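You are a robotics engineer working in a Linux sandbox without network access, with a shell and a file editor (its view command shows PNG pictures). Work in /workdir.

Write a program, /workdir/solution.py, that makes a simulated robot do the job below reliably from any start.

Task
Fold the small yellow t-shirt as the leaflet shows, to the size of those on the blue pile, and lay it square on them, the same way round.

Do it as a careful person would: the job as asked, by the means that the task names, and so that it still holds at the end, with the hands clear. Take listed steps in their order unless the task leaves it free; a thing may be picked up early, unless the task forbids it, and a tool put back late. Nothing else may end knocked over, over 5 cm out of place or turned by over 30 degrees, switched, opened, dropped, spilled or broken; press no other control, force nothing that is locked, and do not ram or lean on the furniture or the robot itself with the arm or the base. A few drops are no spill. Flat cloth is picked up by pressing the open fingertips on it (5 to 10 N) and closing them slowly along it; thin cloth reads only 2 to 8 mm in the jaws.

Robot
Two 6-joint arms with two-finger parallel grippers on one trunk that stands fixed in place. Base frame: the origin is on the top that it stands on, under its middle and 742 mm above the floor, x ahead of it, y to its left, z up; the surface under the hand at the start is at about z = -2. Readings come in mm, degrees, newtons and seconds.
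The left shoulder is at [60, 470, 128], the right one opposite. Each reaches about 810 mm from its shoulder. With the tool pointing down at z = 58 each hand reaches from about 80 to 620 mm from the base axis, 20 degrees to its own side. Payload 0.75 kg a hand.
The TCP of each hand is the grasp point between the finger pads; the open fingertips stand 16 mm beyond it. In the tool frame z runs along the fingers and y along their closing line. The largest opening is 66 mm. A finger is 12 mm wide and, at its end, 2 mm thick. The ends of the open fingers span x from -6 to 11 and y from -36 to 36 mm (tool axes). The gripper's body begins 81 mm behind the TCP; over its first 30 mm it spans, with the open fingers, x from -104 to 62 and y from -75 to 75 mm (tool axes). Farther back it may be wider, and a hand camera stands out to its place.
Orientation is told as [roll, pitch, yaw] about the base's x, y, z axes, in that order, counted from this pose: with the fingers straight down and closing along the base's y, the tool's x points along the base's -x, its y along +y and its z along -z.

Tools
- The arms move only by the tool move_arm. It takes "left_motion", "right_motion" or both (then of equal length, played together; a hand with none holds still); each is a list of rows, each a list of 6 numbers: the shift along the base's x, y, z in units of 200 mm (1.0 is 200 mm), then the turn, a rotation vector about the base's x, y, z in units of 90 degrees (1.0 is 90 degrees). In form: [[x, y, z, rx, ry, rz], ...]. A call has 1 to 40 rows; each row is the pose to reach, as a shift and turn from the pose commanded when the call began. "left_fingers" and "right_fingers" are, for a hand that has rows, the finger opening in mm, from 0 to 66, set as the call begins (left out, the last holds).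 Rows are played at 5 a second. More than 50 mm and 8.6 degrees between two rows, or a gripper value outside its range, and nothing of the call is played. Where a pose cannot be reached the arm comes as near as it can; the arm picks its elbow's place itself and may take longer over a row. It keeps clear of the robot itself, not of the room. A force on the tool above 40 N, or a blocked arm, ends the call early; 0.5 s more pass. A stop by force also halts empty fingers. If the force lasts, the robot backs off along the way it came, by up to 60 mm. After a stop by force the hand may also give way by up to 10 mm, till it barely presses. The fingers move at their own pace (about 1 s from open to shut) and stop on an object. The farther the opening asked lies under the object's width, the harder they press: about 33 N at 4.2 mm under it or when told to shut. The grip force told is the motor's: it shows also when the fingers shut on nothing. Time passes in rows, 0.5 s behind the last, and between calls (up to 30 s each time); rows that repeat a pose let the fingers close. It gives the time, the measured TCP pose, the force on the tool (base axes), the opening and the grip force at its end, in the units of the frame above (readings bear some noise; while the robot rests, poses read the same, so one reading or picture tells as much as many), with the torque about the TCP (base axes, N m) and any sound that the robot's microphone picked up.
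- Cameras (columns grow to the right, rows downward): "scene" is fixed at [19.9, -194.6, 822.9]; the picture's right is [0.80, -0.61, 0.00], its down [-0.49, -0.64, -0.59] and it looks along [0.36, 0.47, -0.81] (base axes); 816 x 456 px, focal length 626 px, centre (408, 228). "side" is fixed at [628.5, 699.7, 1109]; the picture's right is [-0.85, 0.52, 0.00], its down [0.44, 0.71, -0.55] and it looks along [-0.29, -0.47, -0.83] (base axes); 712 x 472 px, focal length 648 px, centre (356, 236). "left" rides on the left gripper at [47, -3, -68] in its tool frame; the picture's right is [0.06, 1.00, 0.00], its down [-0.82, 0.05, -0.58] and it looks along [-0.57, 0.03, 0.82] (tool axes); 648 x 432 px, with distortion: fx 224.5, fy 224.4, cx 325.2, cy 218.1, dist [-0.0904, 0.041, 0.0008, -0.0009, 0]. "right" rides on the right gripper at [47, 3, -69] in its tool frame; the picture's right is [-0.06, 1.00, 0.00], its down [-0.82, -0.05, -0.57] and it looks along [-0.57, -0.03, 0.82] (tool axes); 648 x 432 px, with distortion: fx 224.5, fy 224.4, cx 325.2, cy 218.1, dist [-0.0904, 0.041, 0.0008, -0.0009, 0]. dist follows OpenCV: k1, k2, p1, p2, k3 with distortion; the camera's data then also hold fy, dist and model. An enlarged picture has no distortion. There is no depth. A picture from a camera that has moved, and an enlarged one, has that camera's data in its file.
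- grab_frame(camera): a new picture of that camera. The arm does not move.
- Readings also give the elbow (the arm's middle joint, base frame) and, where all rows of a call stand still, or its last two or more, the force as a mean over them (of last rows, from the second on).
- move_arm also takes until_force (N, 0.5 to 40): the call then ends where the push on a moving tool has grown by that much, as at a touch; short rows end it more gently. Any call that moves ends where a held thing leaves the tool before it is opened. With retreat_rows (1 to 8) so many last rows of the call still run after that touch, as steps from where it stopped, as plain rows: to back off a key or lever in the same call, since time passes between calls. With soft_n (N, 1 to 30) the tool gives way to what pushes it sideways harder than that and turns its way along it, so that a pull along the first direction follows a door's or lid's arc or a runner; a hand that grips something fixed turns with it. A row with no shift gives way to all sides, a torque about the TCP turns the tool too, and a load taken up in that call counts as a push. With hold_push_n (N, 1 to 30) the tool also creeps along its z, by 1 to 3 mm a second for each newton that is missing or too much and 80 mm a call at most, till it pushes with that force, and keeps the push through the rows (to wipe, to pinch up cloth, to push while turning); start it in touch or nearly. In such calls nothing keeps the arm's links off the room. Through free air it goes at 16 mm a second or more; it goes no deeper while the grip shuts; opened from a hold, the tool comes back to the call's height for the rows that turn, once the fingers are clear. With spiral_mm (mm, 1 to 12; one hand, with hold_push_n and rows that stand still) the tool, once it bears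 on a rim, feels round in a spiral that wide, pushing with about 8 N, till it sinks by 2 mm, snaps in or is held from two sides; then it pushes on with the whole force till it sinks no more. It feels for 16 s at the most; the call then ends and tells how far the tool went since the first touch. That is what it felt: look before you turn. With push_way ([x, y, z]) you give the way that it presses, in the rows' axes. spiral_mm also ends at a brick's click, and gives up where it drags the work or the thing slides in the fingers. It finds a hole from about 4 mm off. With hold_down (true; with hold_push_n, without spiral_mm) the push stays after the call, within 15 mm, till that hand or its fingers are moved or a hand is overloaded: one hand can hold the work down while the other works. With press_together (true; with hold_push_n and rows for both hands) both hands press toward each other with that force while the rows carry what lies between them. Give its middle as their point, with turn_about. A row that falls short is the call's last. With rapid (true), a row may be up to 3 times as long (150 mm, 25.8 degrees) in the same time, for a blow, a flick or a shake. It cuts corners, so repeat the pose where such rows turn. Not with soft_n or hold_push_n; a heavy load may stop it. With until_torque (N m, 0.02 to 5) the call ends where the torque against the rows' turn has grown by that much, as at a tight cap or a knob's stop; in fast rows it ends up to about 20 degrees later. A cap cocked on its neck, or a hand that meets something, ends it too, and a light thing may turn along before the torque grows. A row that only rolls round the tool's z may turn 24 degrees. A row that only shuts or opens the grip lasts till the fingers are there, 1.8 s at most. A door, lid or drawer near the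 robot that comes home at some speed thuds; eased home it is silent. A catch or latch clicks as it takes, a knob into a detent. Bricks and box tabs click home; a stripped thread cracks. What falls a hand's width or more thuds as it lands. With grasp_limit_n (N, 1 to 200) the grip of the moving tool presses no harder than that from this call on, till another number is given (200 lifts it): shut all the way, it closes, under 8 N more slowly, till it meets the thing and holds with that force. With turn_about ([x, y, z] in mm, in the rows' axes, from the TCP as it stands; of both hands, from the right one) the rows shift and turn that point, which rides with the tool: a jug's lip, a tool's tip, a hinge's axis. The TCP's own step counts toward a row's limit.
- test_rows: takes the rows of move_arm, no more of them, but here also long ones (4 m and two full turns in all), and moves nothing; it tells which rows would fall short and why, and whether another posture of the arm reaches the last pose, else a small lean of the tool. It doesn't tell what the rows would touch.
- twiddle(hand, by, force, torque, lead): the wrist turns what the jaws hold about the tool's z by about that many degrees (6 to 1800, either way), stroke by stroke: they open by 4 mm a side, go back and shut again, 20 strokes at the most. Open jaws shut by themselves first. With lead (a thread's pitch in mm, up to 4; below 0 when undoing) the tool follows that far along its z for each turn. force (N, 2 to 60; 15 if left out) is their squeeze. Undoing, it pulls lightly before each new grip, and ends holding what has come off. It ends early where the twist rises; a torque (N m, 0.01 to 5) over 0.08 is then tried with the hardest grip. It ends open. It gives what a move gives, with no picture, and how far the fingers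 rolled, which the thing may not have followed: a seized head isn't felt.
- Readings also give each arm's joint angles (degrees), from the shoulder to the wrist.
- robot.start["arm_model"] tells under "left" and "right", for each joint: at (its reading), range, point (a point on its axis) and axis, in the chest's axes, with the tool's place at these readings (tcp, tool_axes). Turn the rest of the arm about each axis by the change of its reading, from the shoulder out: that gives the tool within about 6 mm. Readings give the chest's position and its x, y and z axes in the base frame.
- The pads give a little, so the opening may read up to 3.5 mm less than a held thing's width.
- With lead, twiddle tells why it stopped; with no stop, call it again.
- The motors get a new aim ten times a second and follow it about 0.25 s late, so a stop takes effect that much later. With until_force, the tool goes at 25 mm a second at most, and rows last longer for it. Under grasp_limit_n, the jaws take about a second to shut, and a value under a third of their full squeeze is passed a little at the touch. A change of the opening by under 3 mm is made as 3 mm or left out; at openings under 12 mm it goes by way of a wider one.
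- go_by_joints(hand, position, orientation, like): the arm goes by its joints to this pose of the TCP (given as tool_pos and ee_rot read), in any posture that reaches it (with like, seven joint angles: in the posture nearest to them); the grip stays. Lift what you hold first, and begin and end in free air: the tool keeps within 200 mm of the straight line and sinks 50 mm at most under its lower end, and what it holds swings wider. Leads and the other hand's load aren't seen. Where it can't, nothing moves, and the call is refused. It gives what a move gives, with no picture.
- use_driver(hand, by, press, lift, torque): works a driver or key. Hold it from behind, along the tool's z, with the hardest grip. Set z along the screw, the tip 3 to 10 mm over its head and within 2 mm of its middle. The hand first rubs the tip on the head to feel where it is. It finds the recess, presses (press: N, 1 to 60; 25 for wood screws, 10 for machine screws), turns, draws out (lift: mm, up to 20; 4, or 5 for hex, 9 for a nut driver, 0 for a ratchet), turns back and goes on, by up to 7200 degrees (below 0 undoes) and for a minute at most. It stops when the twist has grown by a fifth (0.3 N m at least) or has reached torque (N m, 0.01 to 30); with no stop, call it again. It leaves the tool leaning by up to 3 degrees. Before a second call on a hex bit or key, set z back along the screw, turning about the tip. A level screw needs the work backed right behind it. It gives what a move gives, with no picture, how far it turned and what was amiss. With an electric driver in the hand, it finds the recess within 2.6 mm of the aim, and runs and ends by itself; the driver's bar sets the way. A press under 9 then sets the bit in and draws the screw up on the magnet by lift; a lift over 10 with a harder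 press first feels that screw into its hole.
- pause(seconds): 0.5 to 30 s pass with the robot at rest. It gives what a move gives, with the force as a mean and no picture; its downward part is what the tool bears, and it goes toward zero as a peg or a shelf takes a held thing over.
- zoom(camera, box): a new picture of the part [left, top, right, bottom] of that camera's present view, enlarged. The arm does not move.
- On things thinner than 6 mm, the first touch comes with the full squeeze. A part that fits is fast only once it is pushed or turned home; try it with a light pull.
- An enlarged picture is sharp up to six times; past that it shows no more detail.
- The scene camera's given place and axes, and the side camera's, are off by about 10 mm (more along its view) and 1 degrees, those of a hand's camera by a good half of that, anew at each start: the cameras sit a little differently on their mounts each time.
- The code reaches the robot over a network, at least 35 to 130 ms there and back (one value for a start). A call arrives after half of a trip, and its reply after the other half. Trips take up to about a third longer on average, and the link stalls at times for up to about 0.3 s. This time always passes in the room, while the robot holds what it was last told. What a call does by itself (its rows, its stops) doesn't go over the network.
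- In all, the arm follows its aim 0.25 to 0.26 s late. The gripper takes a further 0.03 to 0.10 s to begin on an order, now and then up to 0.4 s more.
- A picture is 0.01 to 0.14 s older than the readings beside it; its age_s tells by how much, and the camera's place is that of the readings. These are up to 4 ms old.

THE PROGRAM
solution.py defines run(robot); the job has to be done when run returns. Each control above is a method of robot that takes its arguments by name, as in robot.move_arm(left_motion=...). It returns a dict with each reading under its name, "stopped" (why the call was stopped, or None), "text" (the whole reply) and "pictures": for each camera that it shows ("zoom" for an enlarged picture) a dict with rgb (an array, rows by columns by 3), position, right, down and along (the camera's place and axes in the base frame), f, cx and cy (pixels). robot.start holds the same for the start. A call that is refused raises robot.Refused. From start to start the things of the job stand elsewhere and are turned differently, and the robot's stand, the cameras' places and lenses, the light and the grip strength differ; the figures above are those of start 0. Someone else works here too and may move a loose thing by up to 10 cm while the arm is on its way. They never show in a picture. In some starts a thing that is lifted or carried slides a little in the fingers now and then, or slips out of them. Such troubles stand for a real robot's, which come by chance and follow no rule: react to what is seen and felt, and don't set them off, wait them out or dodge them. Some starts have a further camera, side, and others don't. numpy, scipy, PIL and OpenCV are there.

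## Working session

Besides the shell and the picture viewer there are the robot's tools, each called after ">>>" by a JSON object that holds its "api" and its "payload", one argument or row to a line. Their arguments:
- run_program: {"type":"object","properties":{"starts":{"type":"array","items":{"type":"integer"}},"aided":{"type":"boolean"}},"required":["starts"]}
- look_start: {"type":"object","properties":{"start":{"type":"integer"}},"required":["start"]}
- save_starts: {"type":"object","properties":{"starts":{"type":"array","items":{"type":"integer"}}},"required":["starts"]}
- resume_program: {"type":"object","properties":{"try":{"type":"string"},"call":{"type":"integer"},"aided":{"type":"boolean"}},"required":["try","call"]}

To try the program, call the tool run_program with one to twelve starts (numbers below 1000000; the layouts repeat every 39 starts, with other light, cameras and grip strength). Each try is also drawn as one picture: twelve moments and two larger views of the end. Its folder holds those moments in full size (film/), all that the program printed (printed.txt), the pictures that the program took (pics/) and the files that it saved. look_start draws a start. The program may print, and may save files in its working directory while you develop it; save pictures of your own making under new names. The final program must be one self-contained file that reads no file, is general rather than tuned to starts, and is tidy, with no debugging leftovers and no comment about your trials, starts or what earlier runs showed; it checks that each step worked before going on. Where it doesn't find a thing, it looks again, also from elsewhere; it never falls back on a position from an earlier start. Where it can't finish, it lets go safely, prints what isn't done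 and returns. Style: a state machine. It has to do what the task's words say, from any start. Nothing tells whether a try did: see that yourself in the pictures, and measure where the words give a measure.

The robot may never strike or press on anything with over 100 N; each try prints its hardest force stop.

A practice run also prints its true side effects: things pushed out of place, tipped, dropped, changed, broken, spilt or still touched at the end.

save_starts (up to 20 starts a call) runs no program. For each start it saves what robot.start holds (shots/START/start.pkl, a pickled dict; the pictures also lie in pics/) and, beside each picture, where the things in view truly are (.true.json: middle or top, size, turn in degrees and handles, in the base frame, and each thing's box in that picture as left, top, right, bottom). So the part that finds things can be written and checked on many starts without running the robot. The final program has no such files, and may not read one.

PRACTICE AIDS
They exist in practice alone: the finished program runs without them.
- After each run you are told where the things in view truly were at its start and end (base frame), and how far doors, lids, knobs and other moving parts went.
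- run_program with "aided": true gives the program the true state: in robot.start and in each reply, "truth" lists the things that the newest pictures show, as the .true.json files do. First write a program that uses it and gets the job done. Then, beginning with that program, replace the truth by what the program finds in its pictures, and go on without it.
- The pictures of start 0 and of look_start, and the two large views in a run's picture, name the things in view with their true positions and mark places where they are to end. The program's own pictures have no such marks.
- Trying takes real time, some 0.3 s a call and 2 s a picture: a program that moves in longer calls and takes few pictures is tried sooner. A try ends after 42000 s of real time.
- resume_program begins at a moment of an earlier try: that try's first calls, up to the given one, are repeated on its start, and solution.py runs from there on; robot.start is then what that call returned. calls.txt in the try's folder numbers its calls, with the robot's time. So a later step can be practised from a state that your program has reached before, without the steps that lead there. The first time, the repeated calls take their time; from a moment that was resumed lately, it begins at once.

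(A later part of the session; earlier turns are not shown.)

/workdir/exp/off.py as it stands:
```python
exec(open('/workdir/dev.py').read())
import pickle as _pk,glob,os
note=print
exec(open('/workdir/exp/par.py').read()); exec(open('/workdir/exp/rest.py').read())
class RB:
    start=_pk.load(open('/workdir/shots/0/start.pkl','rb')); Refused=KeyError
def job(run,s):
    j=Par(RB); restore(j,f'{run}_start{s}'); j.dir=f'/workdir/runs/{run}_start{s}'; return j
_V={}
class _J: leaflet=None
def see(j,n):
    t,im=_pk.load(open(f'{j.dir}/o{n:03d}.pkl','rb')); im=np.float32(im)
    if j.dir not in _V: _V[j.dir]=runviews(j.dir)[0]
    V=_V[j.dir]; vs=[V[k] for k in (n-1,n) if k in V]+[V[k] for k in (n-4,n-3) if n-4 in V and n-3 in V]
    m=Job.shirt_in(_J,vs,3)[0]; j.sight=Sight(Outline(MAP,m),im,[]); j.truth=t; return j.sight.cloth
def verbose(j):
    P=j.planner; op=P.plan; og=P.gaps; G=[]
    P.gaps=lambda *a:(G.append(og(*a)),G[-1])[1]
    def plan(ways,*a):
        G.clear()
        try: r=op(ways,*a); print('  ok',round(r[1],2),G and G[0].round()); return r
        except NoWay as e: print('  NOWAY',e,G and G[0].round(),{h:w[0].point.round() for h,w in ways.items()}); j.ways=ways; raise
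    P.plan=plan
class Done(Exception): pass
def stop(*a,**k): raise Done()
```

View /workdir/v/a.png

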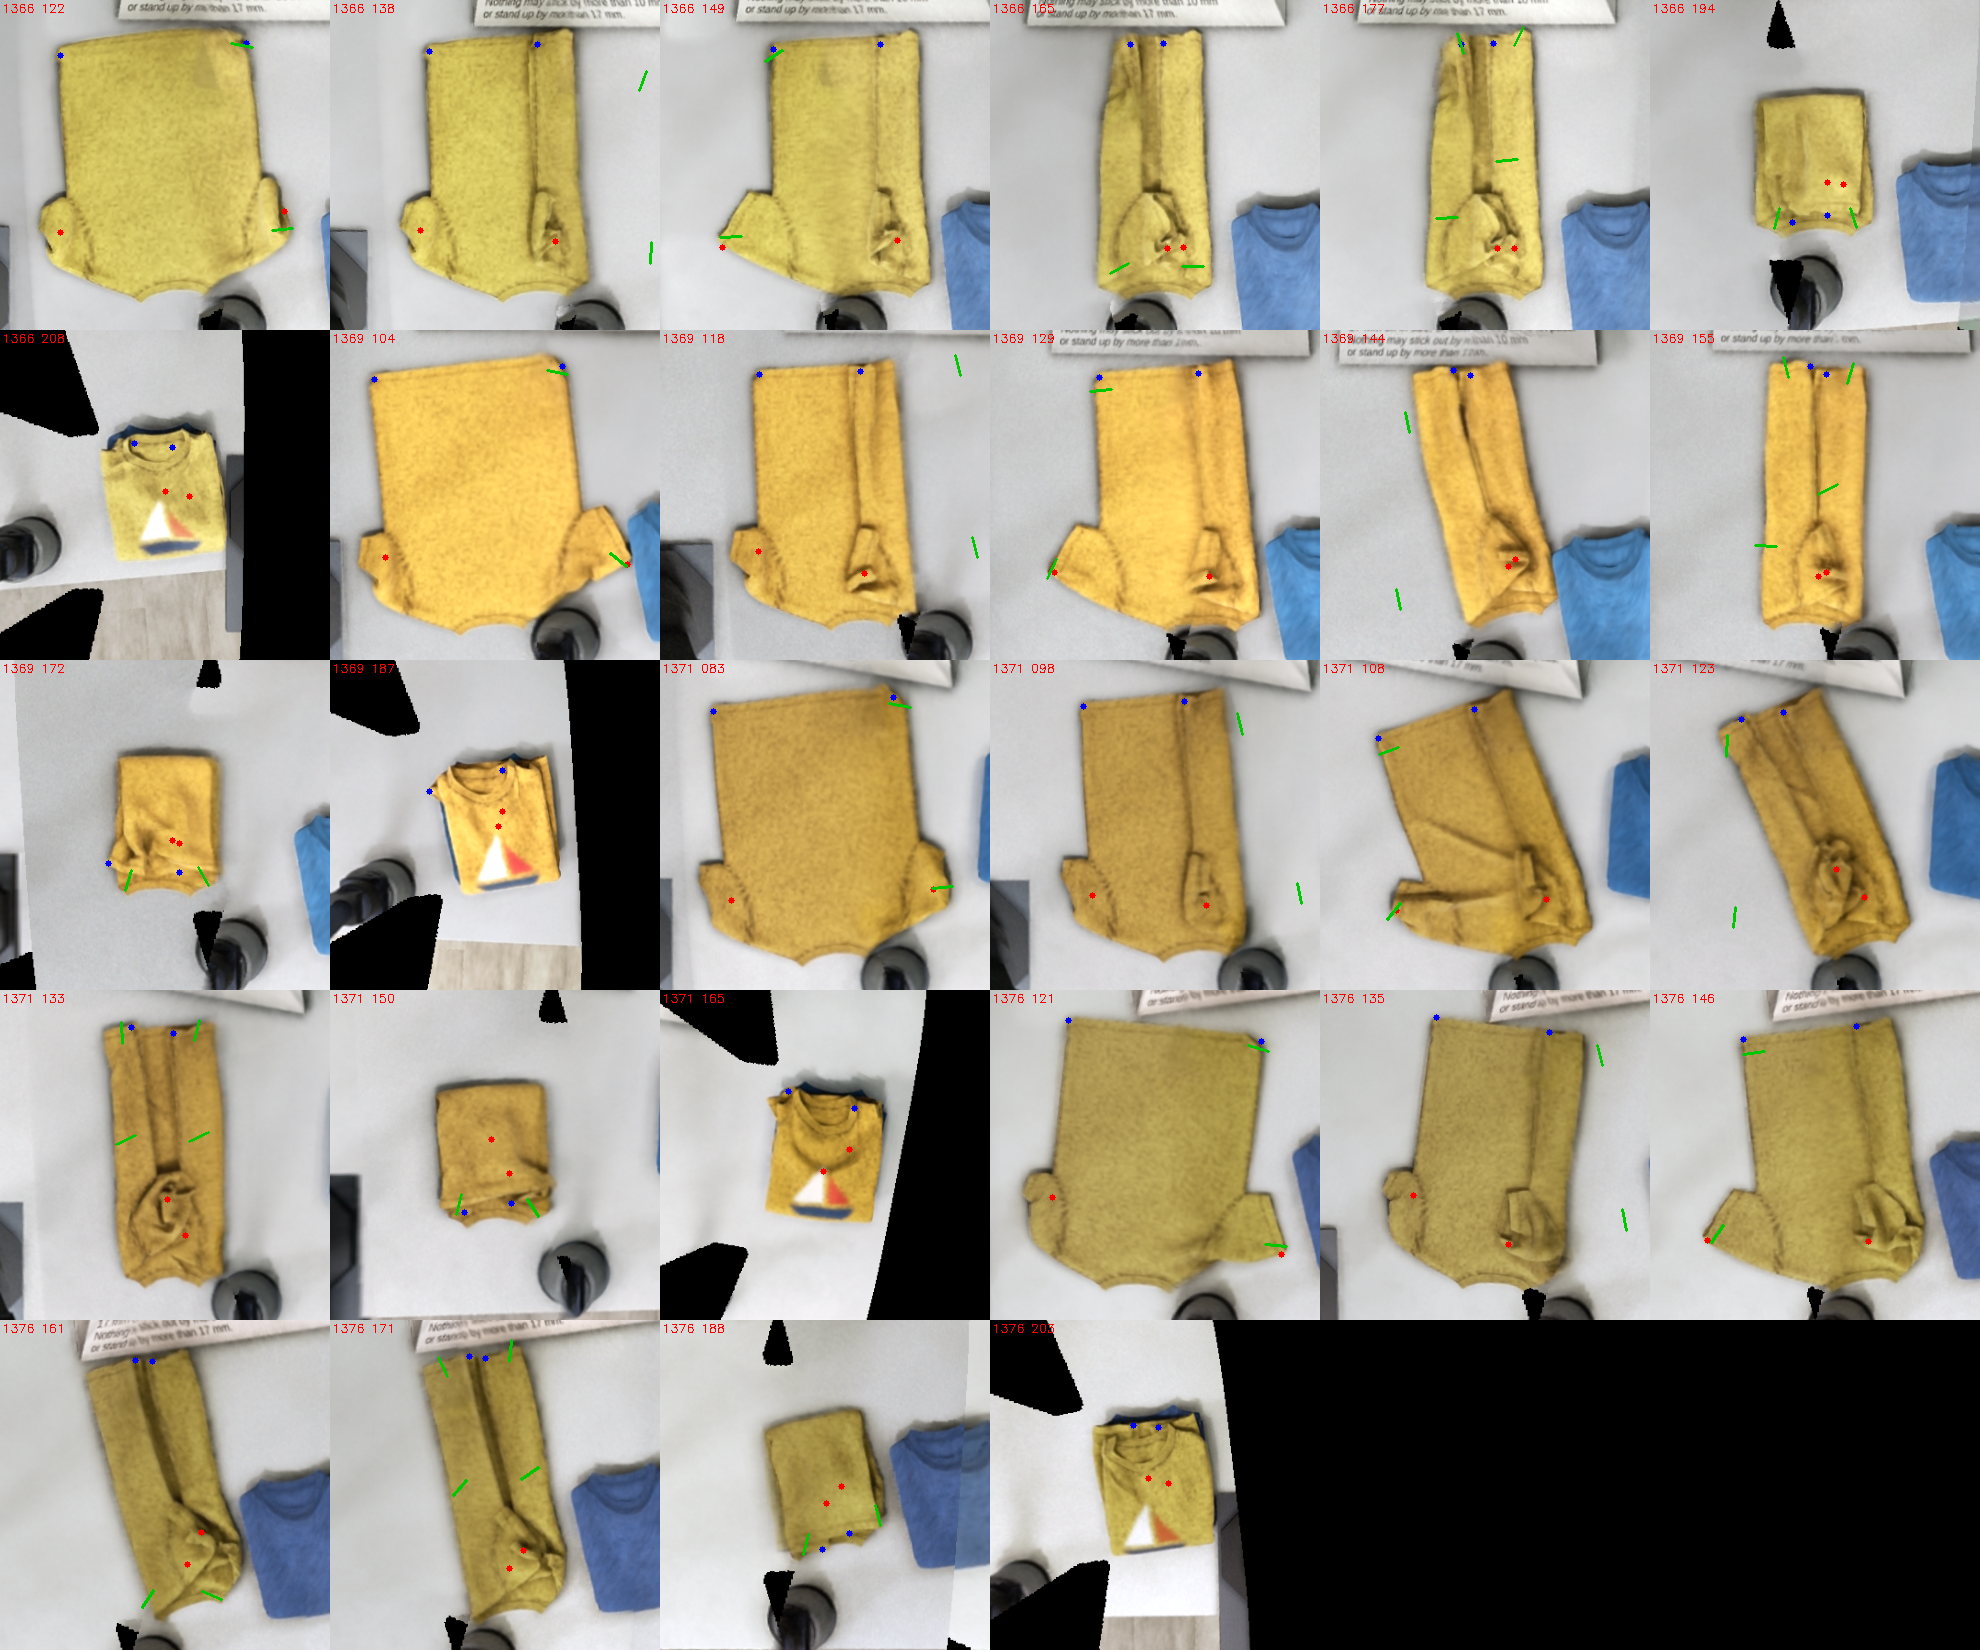

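View /workdir/v/b.png

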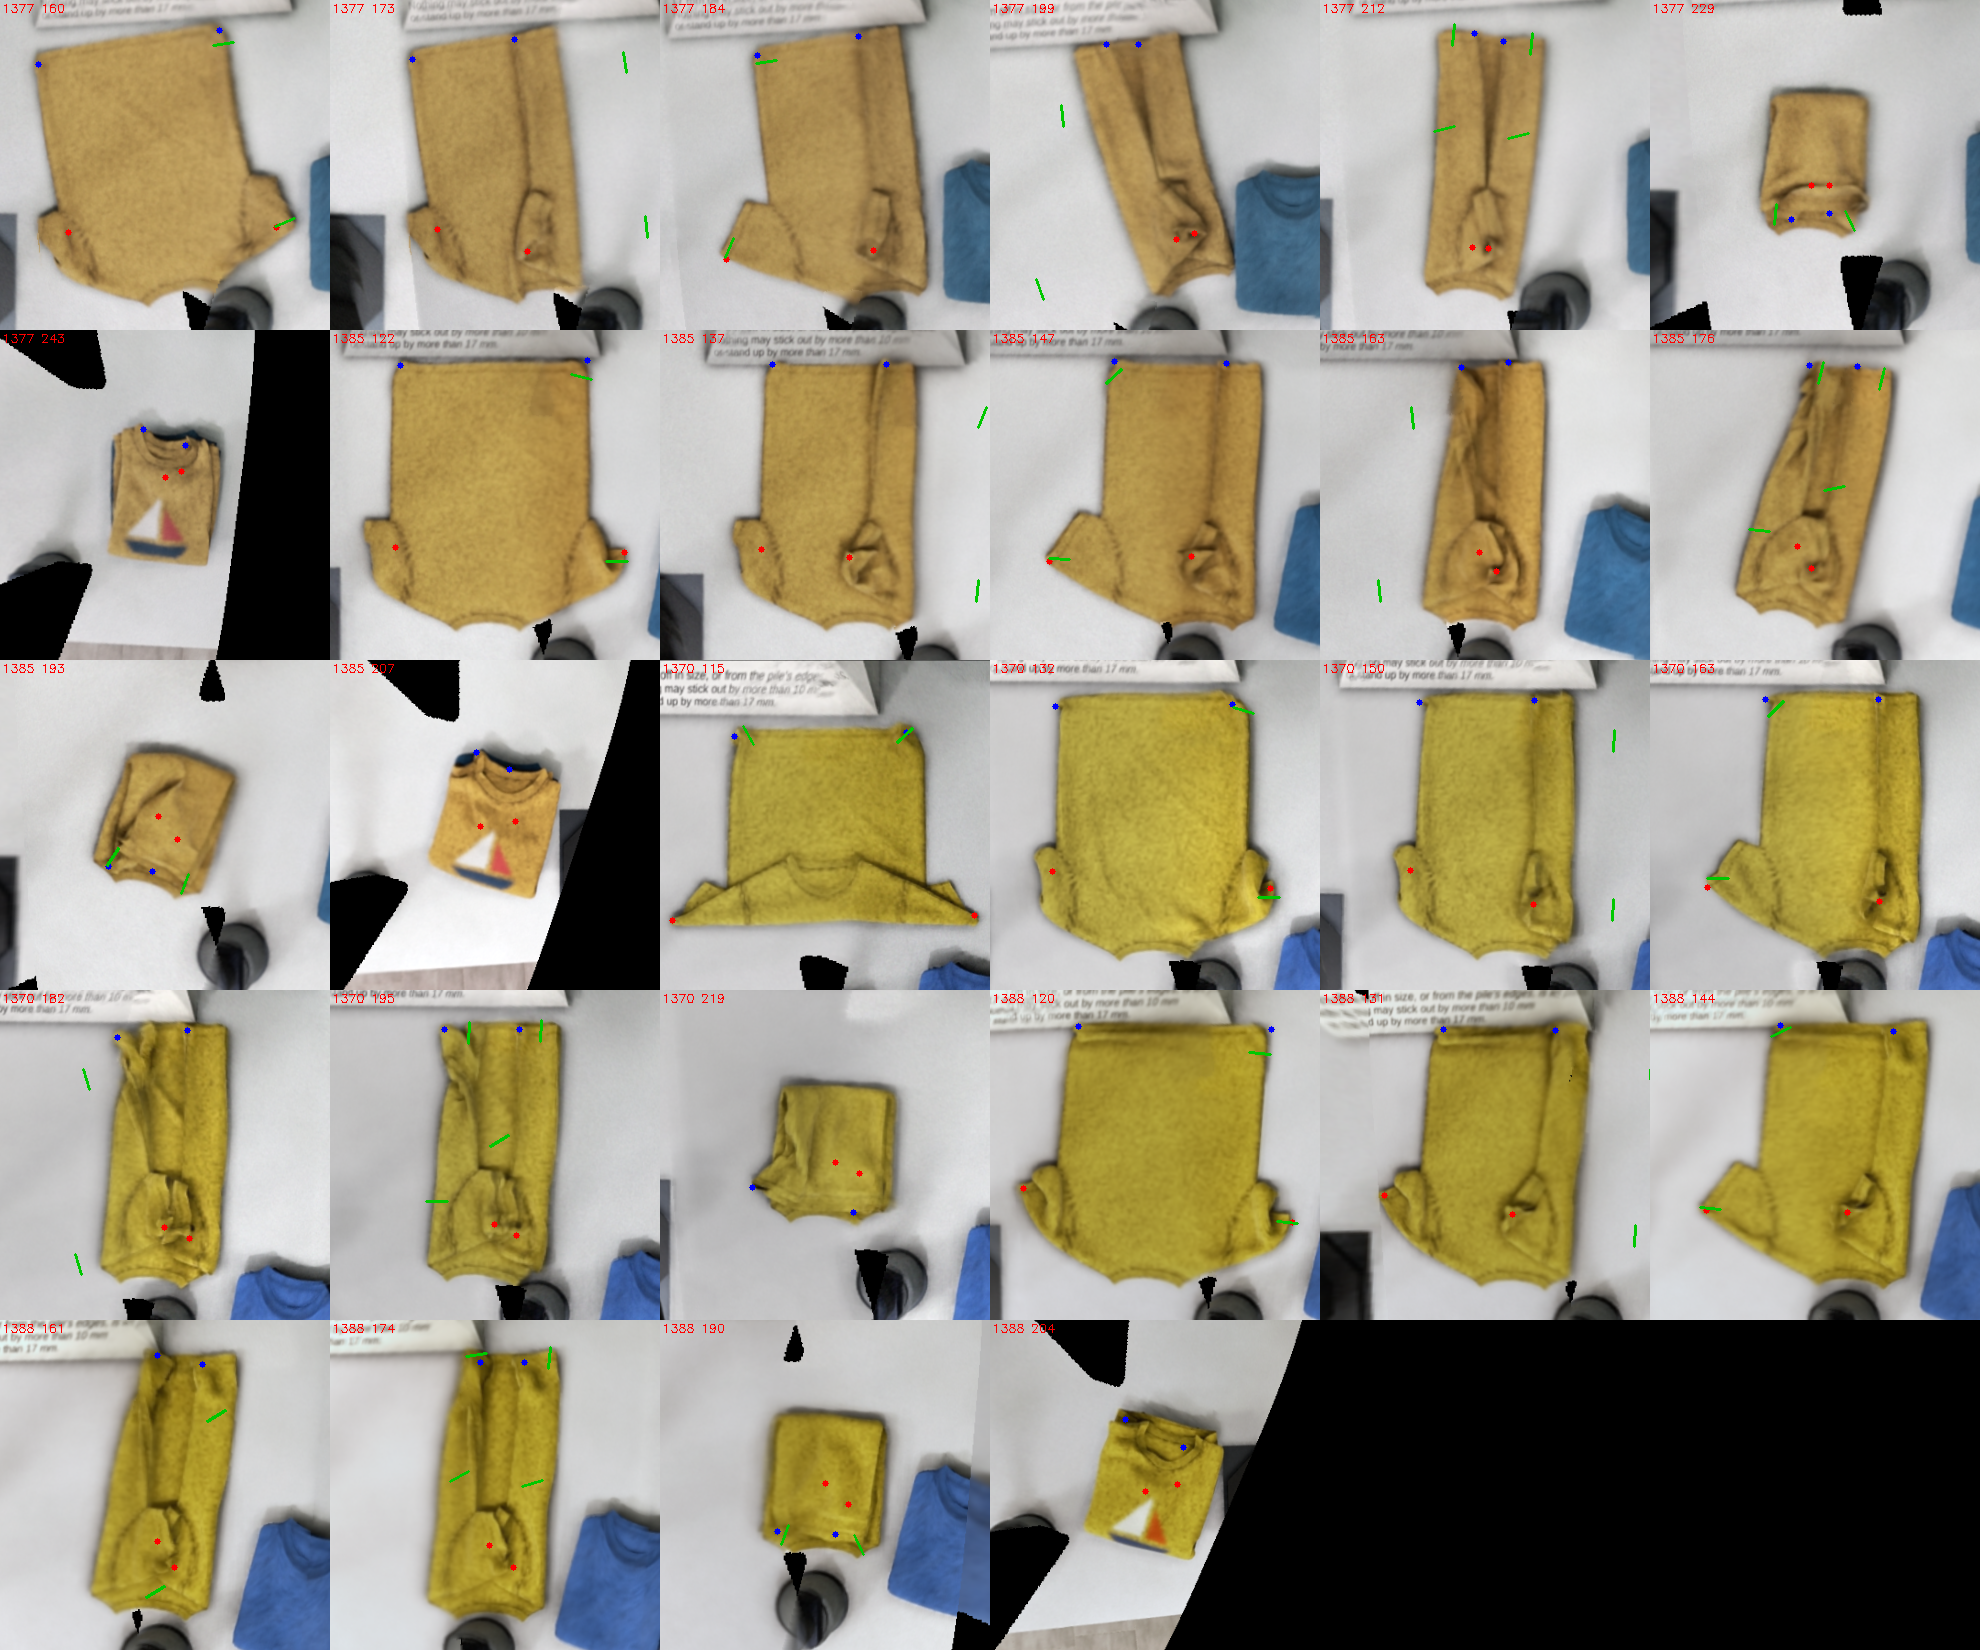

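View /workdir/v/c.png

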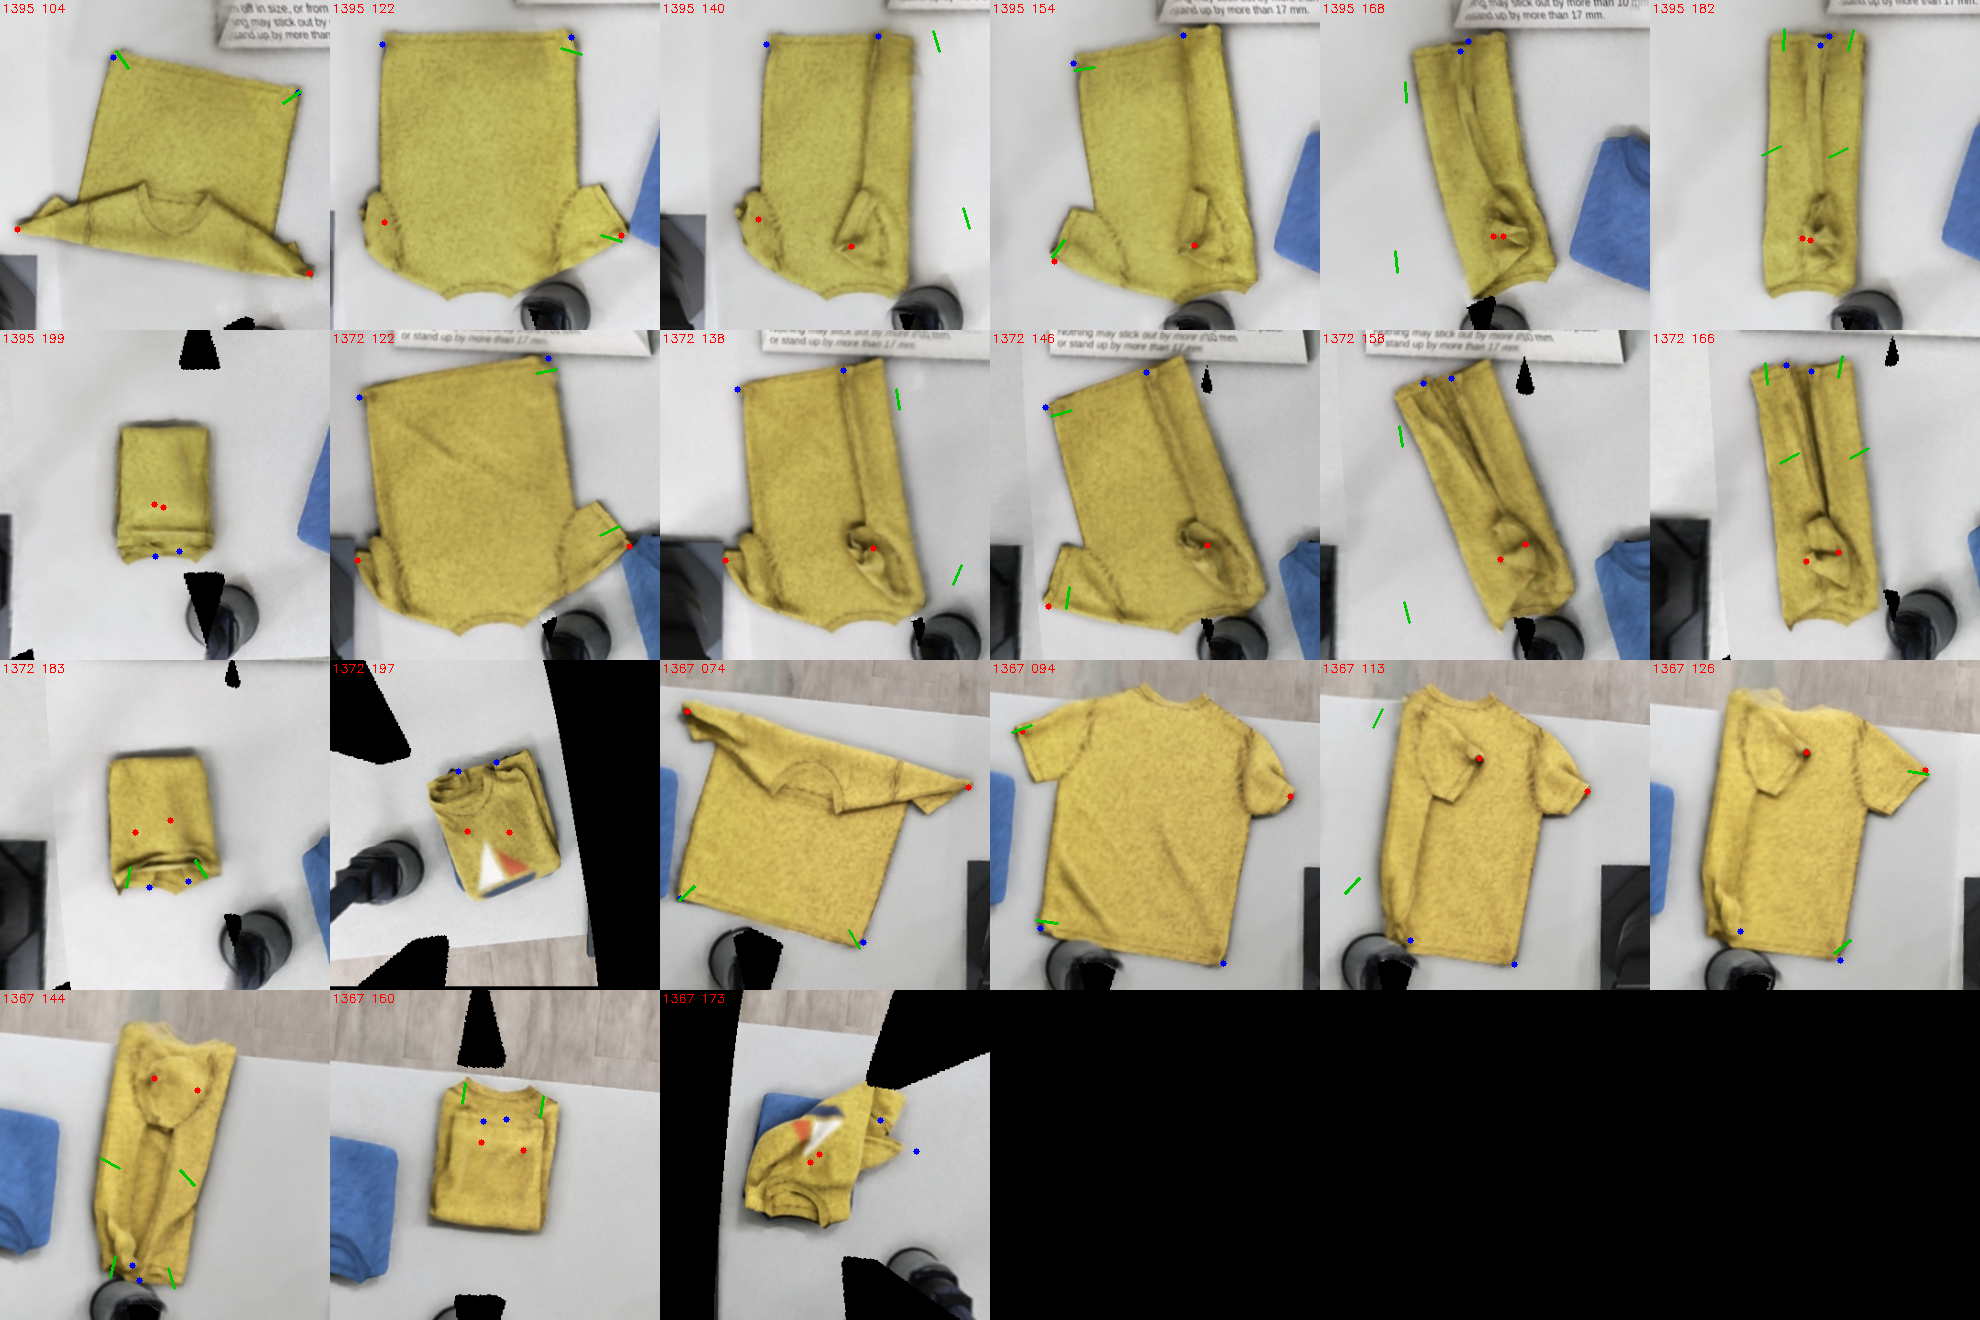

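```bash
cd /workdir && cat folds.py; cat replay.py; cat src/75_places.py src/45_plan.py
```

```text
# folds.py RUN: for each side/hem fold: hand travel, neck and corner shifts, widths
exec(open('/workdir/exp/off.py').read())
for d in sorted(glob.glob(f'runs/{sys.argv[1]}_*')):
    if len(sys.argv)>2 and d.split('start')[-1] not in sys.argv[2:]: continue
    L=pickle.load(open(d+'/log.pkl','rb'))
    if not os.path.exists(d+'/cal.pkl'): continue
    e=pickle.load(open(d+'/cal.pkl','rb'))[0]; ns=sorted(int(f[-7:-4]) for f in glob.glob(d+'/o*.pkl')); n=0; fl=[]
    for l in open(d+'/notes.txt'):
        if l[0]=='#': n=int(l.split()[0][1:])
        if l.startswith('ROUND') and 'fold_side' in l: fl.append(n)
    class j: dir=d
    for f in fl:
        k=ns.index(f); print(d[-4:],f)
        for a,b in zip(ns[k:k+2],ns[k+1:k+3]):
            c=see(j,a); t0=j.truth
            if a==f: F=find_hem(c)[0]
            c=see(j,b); t1=j.truth; P=[]
            for nm,kw,o in L[a:b]:
                if nm=='move_arm' and all(o[h+'_gripper_width']<12 for h in HANDS): P.append([forward(h,inverse(h,*read_pose(o,h))+e[h][:6])[0] for h in HANDS]); w=[o[h+'_gripper_width'] for h in HANDS]
            if not P: continue
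            G=Frame(t1['neck'][:2],F.angle); u,v=G.local(c.rim).T
            print('  from',*np.int_(F.local(P[0])),'to',*np.int_(F.local(P[-1])),w,'neck',np.int_(F.local(t0['neck'])),np.int_(F.local(t1['neck'])),'hem',*np.int_(F.local(t0['own_corners'][:2])),'>',*np.int_(F.local(t1['own_corners'][:2])),'w',[int(np.ptp(v[abs(u+x)<4])) for x in (380,290,200,120,50) if (abs(u+x)<4).any()],'neck off',int((v[abs(u+50)<4].max(initial=-999)+v[abs(u+50)<4].min(initial=999))/2),'top',t1['top_z'])
# a job object in the state of a recorded look, with a kinematic fake robot:  j=at('021_start1326',70)
import sys; _b=sys.argv; sys.argv=sys.argv[:1]; exec(open('chain.py').read()); sys.argv=_b; _pk=pickle; exec(open('exp/rest.py').read())
class P2(Par):
    def snap(s): pass
    def snap2(s): pass
    def look(s,*a): return s.sight.cloth
    def look_at_pile(s): pass
def see(j,run,n):
    im=np.float32(pickle.load(open(f'runs/{run}/o{n:03d}.pkl','rb'))[1]); m=grown(ndimage.binary_fill_holes(grown(largest_part(grown(is_yellow(im),-1)),7)),-6); j.sight=Sight(Outline(MAP,m),im,None)
def at(run,n):
    r=R(); j=r.job=P2(r); restore(j,run); j.arms.errors={h:0*e for h,e in j.arms.errors.items()}; j.arms.play({h:[parked(h)] for h in HANDS}); see(j,run,n); return j


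# ---------------------------------------------------------------- where there is room for the shirt

# A place for the shirt: the frame at the middle of the edge that the hands hold, pointing into the
# cloth, the sign of v on the left hand's side, and how awkward the place is.
Place = namedtuple("Place", "frame left cost")

# What a step needs of the table, in the shirt's frame: points that have to lie free, points that had
# better lie free, pairs of points that the two hands pinch at once, the hands' room around those, and
# how far ahead of the robot's mast they have to be, and pairs of points where they let go.
Need = namedtuple("Need", "body loose pairs room ahead ends", defaults=(36, 20, ()))
ROOM = Grid((-200, -700), (700, 700), 4.0)


def both_sides(half):
    half = np.atleast_2d(half)
    return np.r_[half, half * [1, -1]]


def covering(half, side=None):
    """Points on and within this half of a rim, on one side or on both."""
    rim = along_polyline([(half[0][0], 0), *half, (half[-1][0], 0)], 25)
    points = np.concatenate([rim, *(rim[::2] * [1, share] for share in (0.15, 0.45, 0.72))])
    return points * [1, side] if side else both_sides(points)


def need_of_side(side, other_folded):
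    body = np.r_[covering(HALF_BODY, side), covering(HALF_STRIP if other_folded else HALF_BODY, -side)]
    sleeve = along_polyline(SLEEVE, 25) * [1, side]
    return Need(body, sleeve if other_folded else both_sides(sleeve), [np.array([(28, 147), (335, 200)]) * [1, side]])


NEED_OF_HEM = Need(covering(HALF_STRIP), HALF_STRIP, [both_sides((9, 64))], 42, 30, [both_sides((380, 68))])
NEED_OF_PACKET = Need(covering(np.maximum(HALF_STRIP, [205, 0])), HALF_STRIP[1:], [both_sides((400, 64))], 70, 105)


def free_room(boxes, table):
    """For each cell of the room's map, how far it is from where the boxes stand on the table."""
    points = at_height(ROOM.xy, table + 6)
    distance = np.minimum.reduce([box_distance(box, points) for box in boxes])
    return np.maximum(distance, 0) - ROOM.cell * ndimage.distance_transform_edt(distance <= 0)


def short_of(margin, field, points):
    """By how much the room falls short of the margin at the worst point of each set."""
    cells = np.clip((points - ROOM.low) / ROOM.cell + 0.5, 0, np.subtract(ROOM.shape, 1)).astype(int)
    return np.maximum(0, margin - field[cells[..., 0], cells[..., 1]].min(-1))


def stretch(pairs, near, far):
    """How far pairs of points, for the left and the right hand, lie outside this range from the shoulders."""
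    reach = norm(pairs - [SHOULDER[hand][:2] for hand in HANDS])
    return (np.maximum(0, near - reach) + np.maximum(0, reach - far) / 2).sum(-1)


class Places:
    """Weighs the ways in which the shirt could lie on the table."""

    def __init__(self, planner, far_edge):
        plates = [box for box in ROBOT_PARTS if box.half[2] < 20]
        self.robot = np.minimum(free_room([box for box in ROBOT_PARTS if box.half[2] >= 20], planner.table),
                                ROOM.xy[..., 0] + 80)
        self.leaflet, self.pile = (free_room([planner.things[name]], planner.table) for name in ("leaflet", "pile"))
        self.hard = np.minimum(self.robot, self.leaflet)
        self.tall = np.minimum(self.hard, self.pile)
        self.low = np.minimum(free_room(plates, planner.table), -far_edge.local(ROOM.xy)[..., 0])

    def awkward(self, need, origins, angle):
        """How badly the need is met with the shirt's frame at each of these origins."""
        body, loose, *pairs = (origins[:, None] + Frame((0, 0), angle).place(points)
                               for points in (need.body, need.loose, *need.pairs))
        cost = ((short_of(15, self.robot, body) / 14) ** 2 + (short_of(18, self.leaflet, body) / 14) ** 2
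                + (short_of(20, self.pile, body) / 11) ** 2 + (short_of(10, self.tall, loose) / 25) ** 2
                + (short_of(0, self.low, body) / 50) ** 2)
        for pair in pairs:
            cost += ((short_of(30, self.tall, pair) / 12) ** 2 + (short_of(need.room, self.hard, pair) / 12) ** 2
                     + (short_of(35, self.low, pair) / 20) ** 2 + (short_of(need.ahead, ROOM.xy[..., 0], pair) / 20) ** 2
                     + (np.minimum(stretch(pair, 240, 610), stretch(pair[:, ::-1], 240, 610)) / 28) ** 2)
        for pair in (origins[:, None] + Frame((0, 0), angle).place(points) for points in need.ends):
            cost += (np.minimum(stretch(pair, 230, 620), stretch(pair[:, ::-1], 230, 620)) / 28) ** 2
        return cost

    def best(self, need, held, track, track_room, angles):
        """Places from good to bad to lay the shirt at, holding it high at one point and low along a track."""
        places, origins = [], Grid((0, -280), (530, 290), 12.0).xy.reshape(-1, 2)
        for angle in angles * DEG:
            turned, cost = Frame((0, 0), angle), self.awkward(need, origins, angle)
            for left in [left for left in (1, -1) if left * turned.across[1] > -0.01]:
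                high, *lows = (origins[:, None] + turned.place(both_sides(point)[::left]) for point in (held, *track))
                total = (cost + 0.5 * turned.across[0] ** 2 + (origins[:, 1] / 700) ** 2
                         + (stretch(high, 220, 620) / 35) ** 2 + np.max([
                             (stretch(low, 185, 680) / 12) ** 2 + (short_of(35, self.low, low) / 20) ** 2
                             + (short_of(30, self.tall, low) / 30) ** 2 + (short_of(track_room, self.hard, low) / 8) ** 2
                             for low in lows], 0))
                places.append(Place(Frame(origins[total.argmin()], angle), left, total.min()))
        return sorted(places, key=lambda place: place.cost)

    def for_rope(self):
        body = covering([(-100, 235), (0, 270), (100, 235)])
        return self.best(Need(body, body[:1], [both_sides((u, 235)) for u in (-40, 40)]),
                         (0, 0), [(0, 235)], 36, np.arange(0, 360, 7.5))

    def for_spread(self, collar_far):
        """The free edge comes to lie on the side where the hem is wanted, with some room for the yoke."""
        loose = both_sides([(0, 255), (65, 210), (-45, 150), (-65, 100), (-85, 50), (-85, 0)])
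        return self.best(Need(covering([(-15, 180), (320, 170)]), loose, [both_sides((270, 148))]),
                         (300, 235), [(5, 235), (45, 235), (85, 235)], 70, np.arange(-45, 46, 5) + 180 * collar_far)

    def for_flat(self, collar_far, pile_left):
        need = need_of_side(1 if collar_far == pile_left else -1, False)
        return self.best(need._replace(pairs=[*need.pairs, both_sides((8, 145))]), (SHIRT_LENGTH, 145), [(8, 145)], 0,
                         np.arange(-30, 31, 5) + 180 * (not collar_far))

    def better(self, frame, need, worth):
        """The frame to draw the shirt to for the next step, or None if that gains less than it is worth."""
        shifts = Grid((-160, -240), (161, 241), 8.0).xy.reshape(-1, 2)
        middle, cloth = need.body.mean(0), np.r_[need.body, need.loose]
        rubbing = short_of(8, self.tall, frame.place(cloth))
        best = (self.awkward(need, frame.origin[None], frame.angle)[0] - worth, None)
        for twist in np.arange(-30, 31, 5) * DEG:
            turned = Frame(frame.place(middle), frame.angle + twist)
            half_way = shifts[:, None] / 2 + Frame(turned.origin, frame.angle + twist / 2).place(cloth - middle)
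            origins = turned.place(-middle) + shifts
            cost = (self.awkward(need, origins, turned.angle) + norm(shifts) / 200 + abs(twist)
                    + (np.maximum(0, abs(twist) - norm(shifts) / 300) / 0.08) ** 2
                    + (max(0, abs(turned.along[1]) - 0.45) / 0.15) ** 2
                    + (np.maximum(0, short_of(8, self.tall, half_way) - rubbing) / 8) ** 2)
            best = min(best, (cost.min(), Frame(origins[cost.argmin()], turned.angle)), key=lambda found: found[0])
        return best[1]


# ---------------------------------------------------------------- planning the hands' ways

class Trouble(Exception):
    """A step did not go as planned."""


class NoWay(Trouble):
    """The arms cannot do this without leaving their reach or touching something."""


Box = namedtuple("Box", "middle axes half")
ROBOT_PARTS = [Box(np.array([0, 0, 40.0]), spin(2, angle), (48, 22, 50))
               for angle in np.arange(4) * np.pi / 4]
ROBOT_PARTS += [Box(np.array([-307, 0, 403.0]), spin(1, -0.29), (232, 36, 400))]
ROBOT_PARTS += [Box(np.array([0, 472 * side, 0]), np.eye(3), (160, 110, 18)) for side in (1, -1)]
ROBOT_PARTS += [Box(np.array([0, 472 * side, 0]), np.eye(3), (135, 88, 160)) for side in (1, -1)]
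OFF_SHOULDER = np.array([135] * 2 + [110] * 4 + [97] * 8 + [0] * 5)

# A stop on a hand's way: the fingertips' place, the yaw wanted there (up to half turns), how much
# that yaw matters, whether both fingertips have to touch, the lean wanted (a level vector), and the
# slope of what they touch (a level vector, uphill).
Stop = namedtuple("Stop", "point yaw strict level lean slope", defaults=(1.0, False, (0.0, 0.0), (0.0, 0.0)))

# The tool's attitudes to choose from: its turn from the yaw wanted, its cant about the jaws' closing
# line, and its pitch about the ridge of cloth between them.
TURNS, CANTS, PITCHES = DEG * np.array(list(itertools.product(
    range(0, 360, 15), (-95, -80, -66, -54, -44, -36, -28, -20, -10, 0, 10, 20, 28, 36, 44, 54, 66, 80, 95),
    (-75, -51, -34, -17, 0, 17, 34, 51, 75)))).T
ATTITUDES = spin(2, TURNS) @ spin(0, PITCHES) @ spin(1, -CANTS) @ FINGERS_DOWN


def box_distance(box, points):
    outside = abs((points - box.middle) @ box.axes) - box.half
    return norm(np.maximum(outside, 0)) + np.minimum(outside.max(-1), 0)


def joint_room(q):
    """How far the joints are from their limits, and the elbow from sticking out over the robot's side."""
    elbow_in = 0.2 + np.sin(q[..., 1]) * abs(np.sin(q[..., 0]))
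    return np.minimum(np.minimum(q - JOINT_LOW, JOINT_HIGH - q).min(-1), elbow_in)


def crowding(gap):
    return np.maximum(0, 1 - gap / 22) ** 2 + 50 * (gap < 2)


def leaning_in(stop, other):
    """Hands that work close together point toward each other, to keep their bodies apart."""
    toward = (other.point - stop.point)[:2]
    return stop._replace(lean=stop.lean + 0.35 * unit(toward) * (norm(toward) < 190))


class Planner:
    """Chooses the tools' axes along the fingertips' ways, clear of the room and of each other."""

    def __init__(self):
        self.table, self.things = 0.0, {}

    def clearance(self, hand, balls):
        balls, radii = balls[..., :-4, :], RADII[:-4]
        soft = balls[..., 2] - self.table + 8
        hard = norm(balls - SHOULDER[hand]) - OFF_SHOULDER
        low, high = balls.reshape(-1, 3).min(0), balls.reshape(-1, 3).max(0)
        for name, box in [*enumerate(ROBOT_PARTS), *self.things.items()]:
            if box_distance(box, (low + high) / 2) > norm(high - low) / 2 + 70:
                continue
            if name == "pile":
                soft = np.minimum(soft, box_distance(box, balls))
            else:
                hard = np.minimum(hard, box_distance(box, balls))
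        soft[..., :2] += 25
        return (np.minimum(soft, hard) - radii).min(-1)

    def choices(self, hand, stop, opening, most=220):
        """The joints, balls, costs and twists of the best postures at a stop."""
        axes = turn(at_height(-normal(stop.slope), 0.0)) @ spin(2, stop.yaw) @ ATTITUDES
        q = inverse(hand, stop.point, axes)
        room = joint_room(q)
        if stop.level:
            above = inverse(hand, stop.point + 50 * UP, axes)
            usable = (PITCHES == 0) & (abs(CANTS) < 45 * DEG) & (abs(above - q).max(-1) < 0.8)
            room = np.where(usable, np.minimum(room, joint_room(above)), -1)
        ridge = heading(stop.yaw + TURNS)
        cost = (stop.strict * (wrap(2 * TURNS) / 2) ** 2 + 0.6 * (CANTS - stop.lean @ ridge) ** 2
                + 0.6 * max(1, stop.strict) * (PITCHES - stop.lean @ normal(ridge)) ** 2
                + np.maximum(0, 1 - room / 0.12) ** 2 + 0.03 * q[:, 3] ** 2)
        best = np.flatnonzero(room > 0)
        best = best[np.argsort(cost[best])[:4 * most]]
        if len(best) == 0:
            raise NoWay("out of the %s hand's reach" % hand)
        balls = body(hand, q[best], opening)
        cost = cost[best] + crowding(self.clearance(hand, balls))
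        kept = np.argsort(cost)[:most]
        twist = 0.6 * stop.strict * CANTS + 12 * (np.cos(TURNS + 0.01) < 0)
        return q[best[kept]], balls[kept], cost[kept], twist[best[kept]]

    @staticmethod
    def cheapest(choices, others, start):
        """The cost, joints and balls of the smoothest cheap chain through the choices."""
        total, before, trail = np.zeros(1), None if start is None else start[None], []
        for k, (q, balls, cost, twist) in enumerate(choices):
            if others is not None:
                cost = cost + crowding(gap_between(balls, others[k]))
            change = total[None] + (0 if before is None else ((q[:, None] - before) ** 2).sum(-1) ** 1.5)
            if k:
                change = change + abs(twist[:, None] - choices[k - 1][3])
            trail.append(np.broadcast_to(change.argmin(1), len(q)))
            total, before = cost + change.min(1), q
        picks = [total.argmin()]
        for back in trail[:0:-1]:
            picks.insert(0, back[picks[0]])
        return total.min(), *(np.array([c[part][k] for c, k in zip(choices, picks)]) for part in (0, 1))

    def plan(self, ways, starts, standing, opening=40.0):
        """Joint paths through the stops of one or both hands, and their cost for each stop.

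        starts holds the joints of hands that go on from where they are; standing those of a hand at rest.
        """
        if len(ways) == 2:
            ways = {hand: [leaning_in(*pair) for pair in zip(way, ways[OTHER[hand]])] for hand, way in ways.items()}
        choices = {hand: [self.choices(hand, stop, opening) for stop in way] for hand, way in ways.items()}
        best = (np.inf, None)
        for first in ways:
            second, count = OTHER[first], len(ways[first])
            others = [body(second, standing[second], OPEN)] * count if second in standing else None
            paths, costs = {}, {}
            for hand in [first, second, first] if second in ways else [first]:
                costs[hand], paths[hand], others = self.cheapest(choices[hand], others, starts.get(hand))
            best = min(best, (sum(costs.values()), paths), key=lambda found: found[0])
        if best[0] > 50 + count or count > 1 and self.gaps(
                {**{hand: np.array([q] * count) for hand, q in standing.items()}, **best[1]}, opening, 0).min() < -9:
            raise NoWay("no room for the hands")
        return best[1], best[0] / count

    def gaps(self, paths, opening, sag):
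        """The least gaps along the paths: between the arms, and between each arm and the room."""
        balls = {hand: body(hand, np.linspace(path[:-1], path[1:], 10), opening) for hand, path in paths.items()}
        return np.array([gap_between(*balls.values()).min()]
                        + [self.clearance(hand, balls[hand] - sag * UP).min() for hand in HANDS])

    def free_way(self, start, end):
        """Joint paths for both hands from start to end on which they touch nothing."""
        def gaps(paths):
            return self.gaps(paths, OPEN, 25)

        def raised(q):
            return np.r_[q[0], max(q[1] - 0.35, -1.0), q[2:]]

        def drawn_in(q):
            return np.r_[q[0], -0.6, 1.7, q[3:]]

        def swung_ahead(q):
            return raised(np.r_[0.6 * q[0], q[1:]])

        def detours(a, b):
            if a is b:
                return [[a] * 4]
            return [np.linspace(a, b, 4), [a, raised(a), raised(b), b], [a, a, a, b], [a, b, b, b],
                    [a, drawn_in(a), drawn_in(b), b], [a, swung_ahead(a), swung_ahead(b), b]]

        wanted = np.minimum(14, np.minimum(*(gaps({hand: np.array([q[hand]] * 2) for hand in HANDS})
                                             for q in (start, end))) - 3)
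        options = sorted(itertools.product(*(enumerate(detours(start[hand], end[hand])) for hand in HANDS)),
                         key=lambda pair: pair[0][0] + pair[1][0])
        chance = np.random.default_rng(0)
        for scatter, pair in itertools.product(np.linspace(0, 0.4, 12), options):
            paths = {hand: np.array(path) for hand, (_, path) in zip(HANDS, pair)}
            for hand, path in paths.items():
                if scatter and start[hand] is not end[hand]:
                    via = path[1:3] + chance.normal(0, scatter, (2, 6))
                    path[1:3] = np.where(joint_room(via)[:, None] > 0, via, path[1:3])
            if (gaps(paths) >= wanted).all():
                return paths
        raise NoWay("no free way")
```

```bash
cd /workdir && python3 folds.py 022 2>&1 | cut -c1-220 | head -n 90
```

```text
1366 122
  from [ 28 147] [333 187] to [24 62] [344  26] [2.6, 4.8] neck [425  -1] [419   7] hem [  19 -149] [ 26 155] > [   5 -130] [ 9 46] w [236, 238, 238, 286, 238] neck off -31 top 29.0
1367 94
  from [ 25 143] [331 233] to [19 66] [340  -7] [2.4, 2.4] neck [414  -3] [410  10] hem [   4 -152] [ 13 152] > [  -3 -143] [ 9 29] w [218, 240, 248, 315, 262] neck off -40 top 36.0
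1369 104
  from [ 24 149] [339 218] to [21 63] [349  11] [2.3, 2.6] neck [426   3] [416   0] hem [   5 -150] [ 14 159] > [  -6 -126] [ 5 37] w [225, 234, 234, 283, 242] neck off -32 top 28.0
1370 132
  from [ 26 143] [332 184] to [22 64] [341  27] [4.1, 3.7] neck [421  -9] [413  -5] hem [  18 -163] [ 15 126] > [   1 -149] [ 0 38] w [243, 252, 255, 279, 264] neck off -25 top 37.0
1371 83
  from [ 30 149] [333 189] to [26 59] [344  26] [3.5, 3.5] neck [429   0] [421   9] hem [  10 -154] [ 16 139] > [   0 -134] [ 8 31] w [232, 241, 243, 281, 251] neck off -38 top 30.0
1372 122
  from [ 23 149] [298 206] to [20 63] [311  18] [3.1, 3.6] neck [416 -10] [409  -3] hem [  12 -159] [  3 156] > [  -3 -141] [-4 34] w [231, 224, 234, 299, 245] neck off -25 top 28.0
1376 121
  from [ 26 151] [348 182] to [17 53] [345 -15] [1.9, 1.9] neck [410 -47] [402 -42] hem [ -16 -159] [ 14 156] > [ -28 -141] [-6 44] w [238, 226, 231, 280, 255] neck off -9 top 35.0
1377 160
  from [ 32 152] [336 200] to [27 53] [342   0] [2.2, 2.9] neck [418  12] [414   0] hem [  12 -152] [  8 149] > [   3 -141] [ 0 27] w [242, 240, 242, 272, 225] neck off -39 top 37.0
1385 122
  from [ 21 150] [324 206] to [17 58] [333  10] [3.2, 3.0] neck [419  -4] [407   7] hem [   0 -146] [ -4 159] > [ -12 -132] [-10  53] w [243, 243, 247, 288, 268] neck off -44 top 36.0
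1388 120
  from [301 222] [ 31 148] to [312  -1] [26 58] [2.6, 2.3] neck [413   8] [411  19] hem [  19 -150] [ -9 163] > [  15 -142] [-2 39] w [254, 254, 256, 318, 276] neck off -52 top 31.0
1395 122
  from [ 26 149] [331 219] to [21 60] [340  -3] [4.6, 2.3] neck [429   6] [423  19] hem [  18 -159] [  3 149] > [  11 -140] [-4 42] w [231, 244, 238, 274, 237] neck off -42 top 36.0
```

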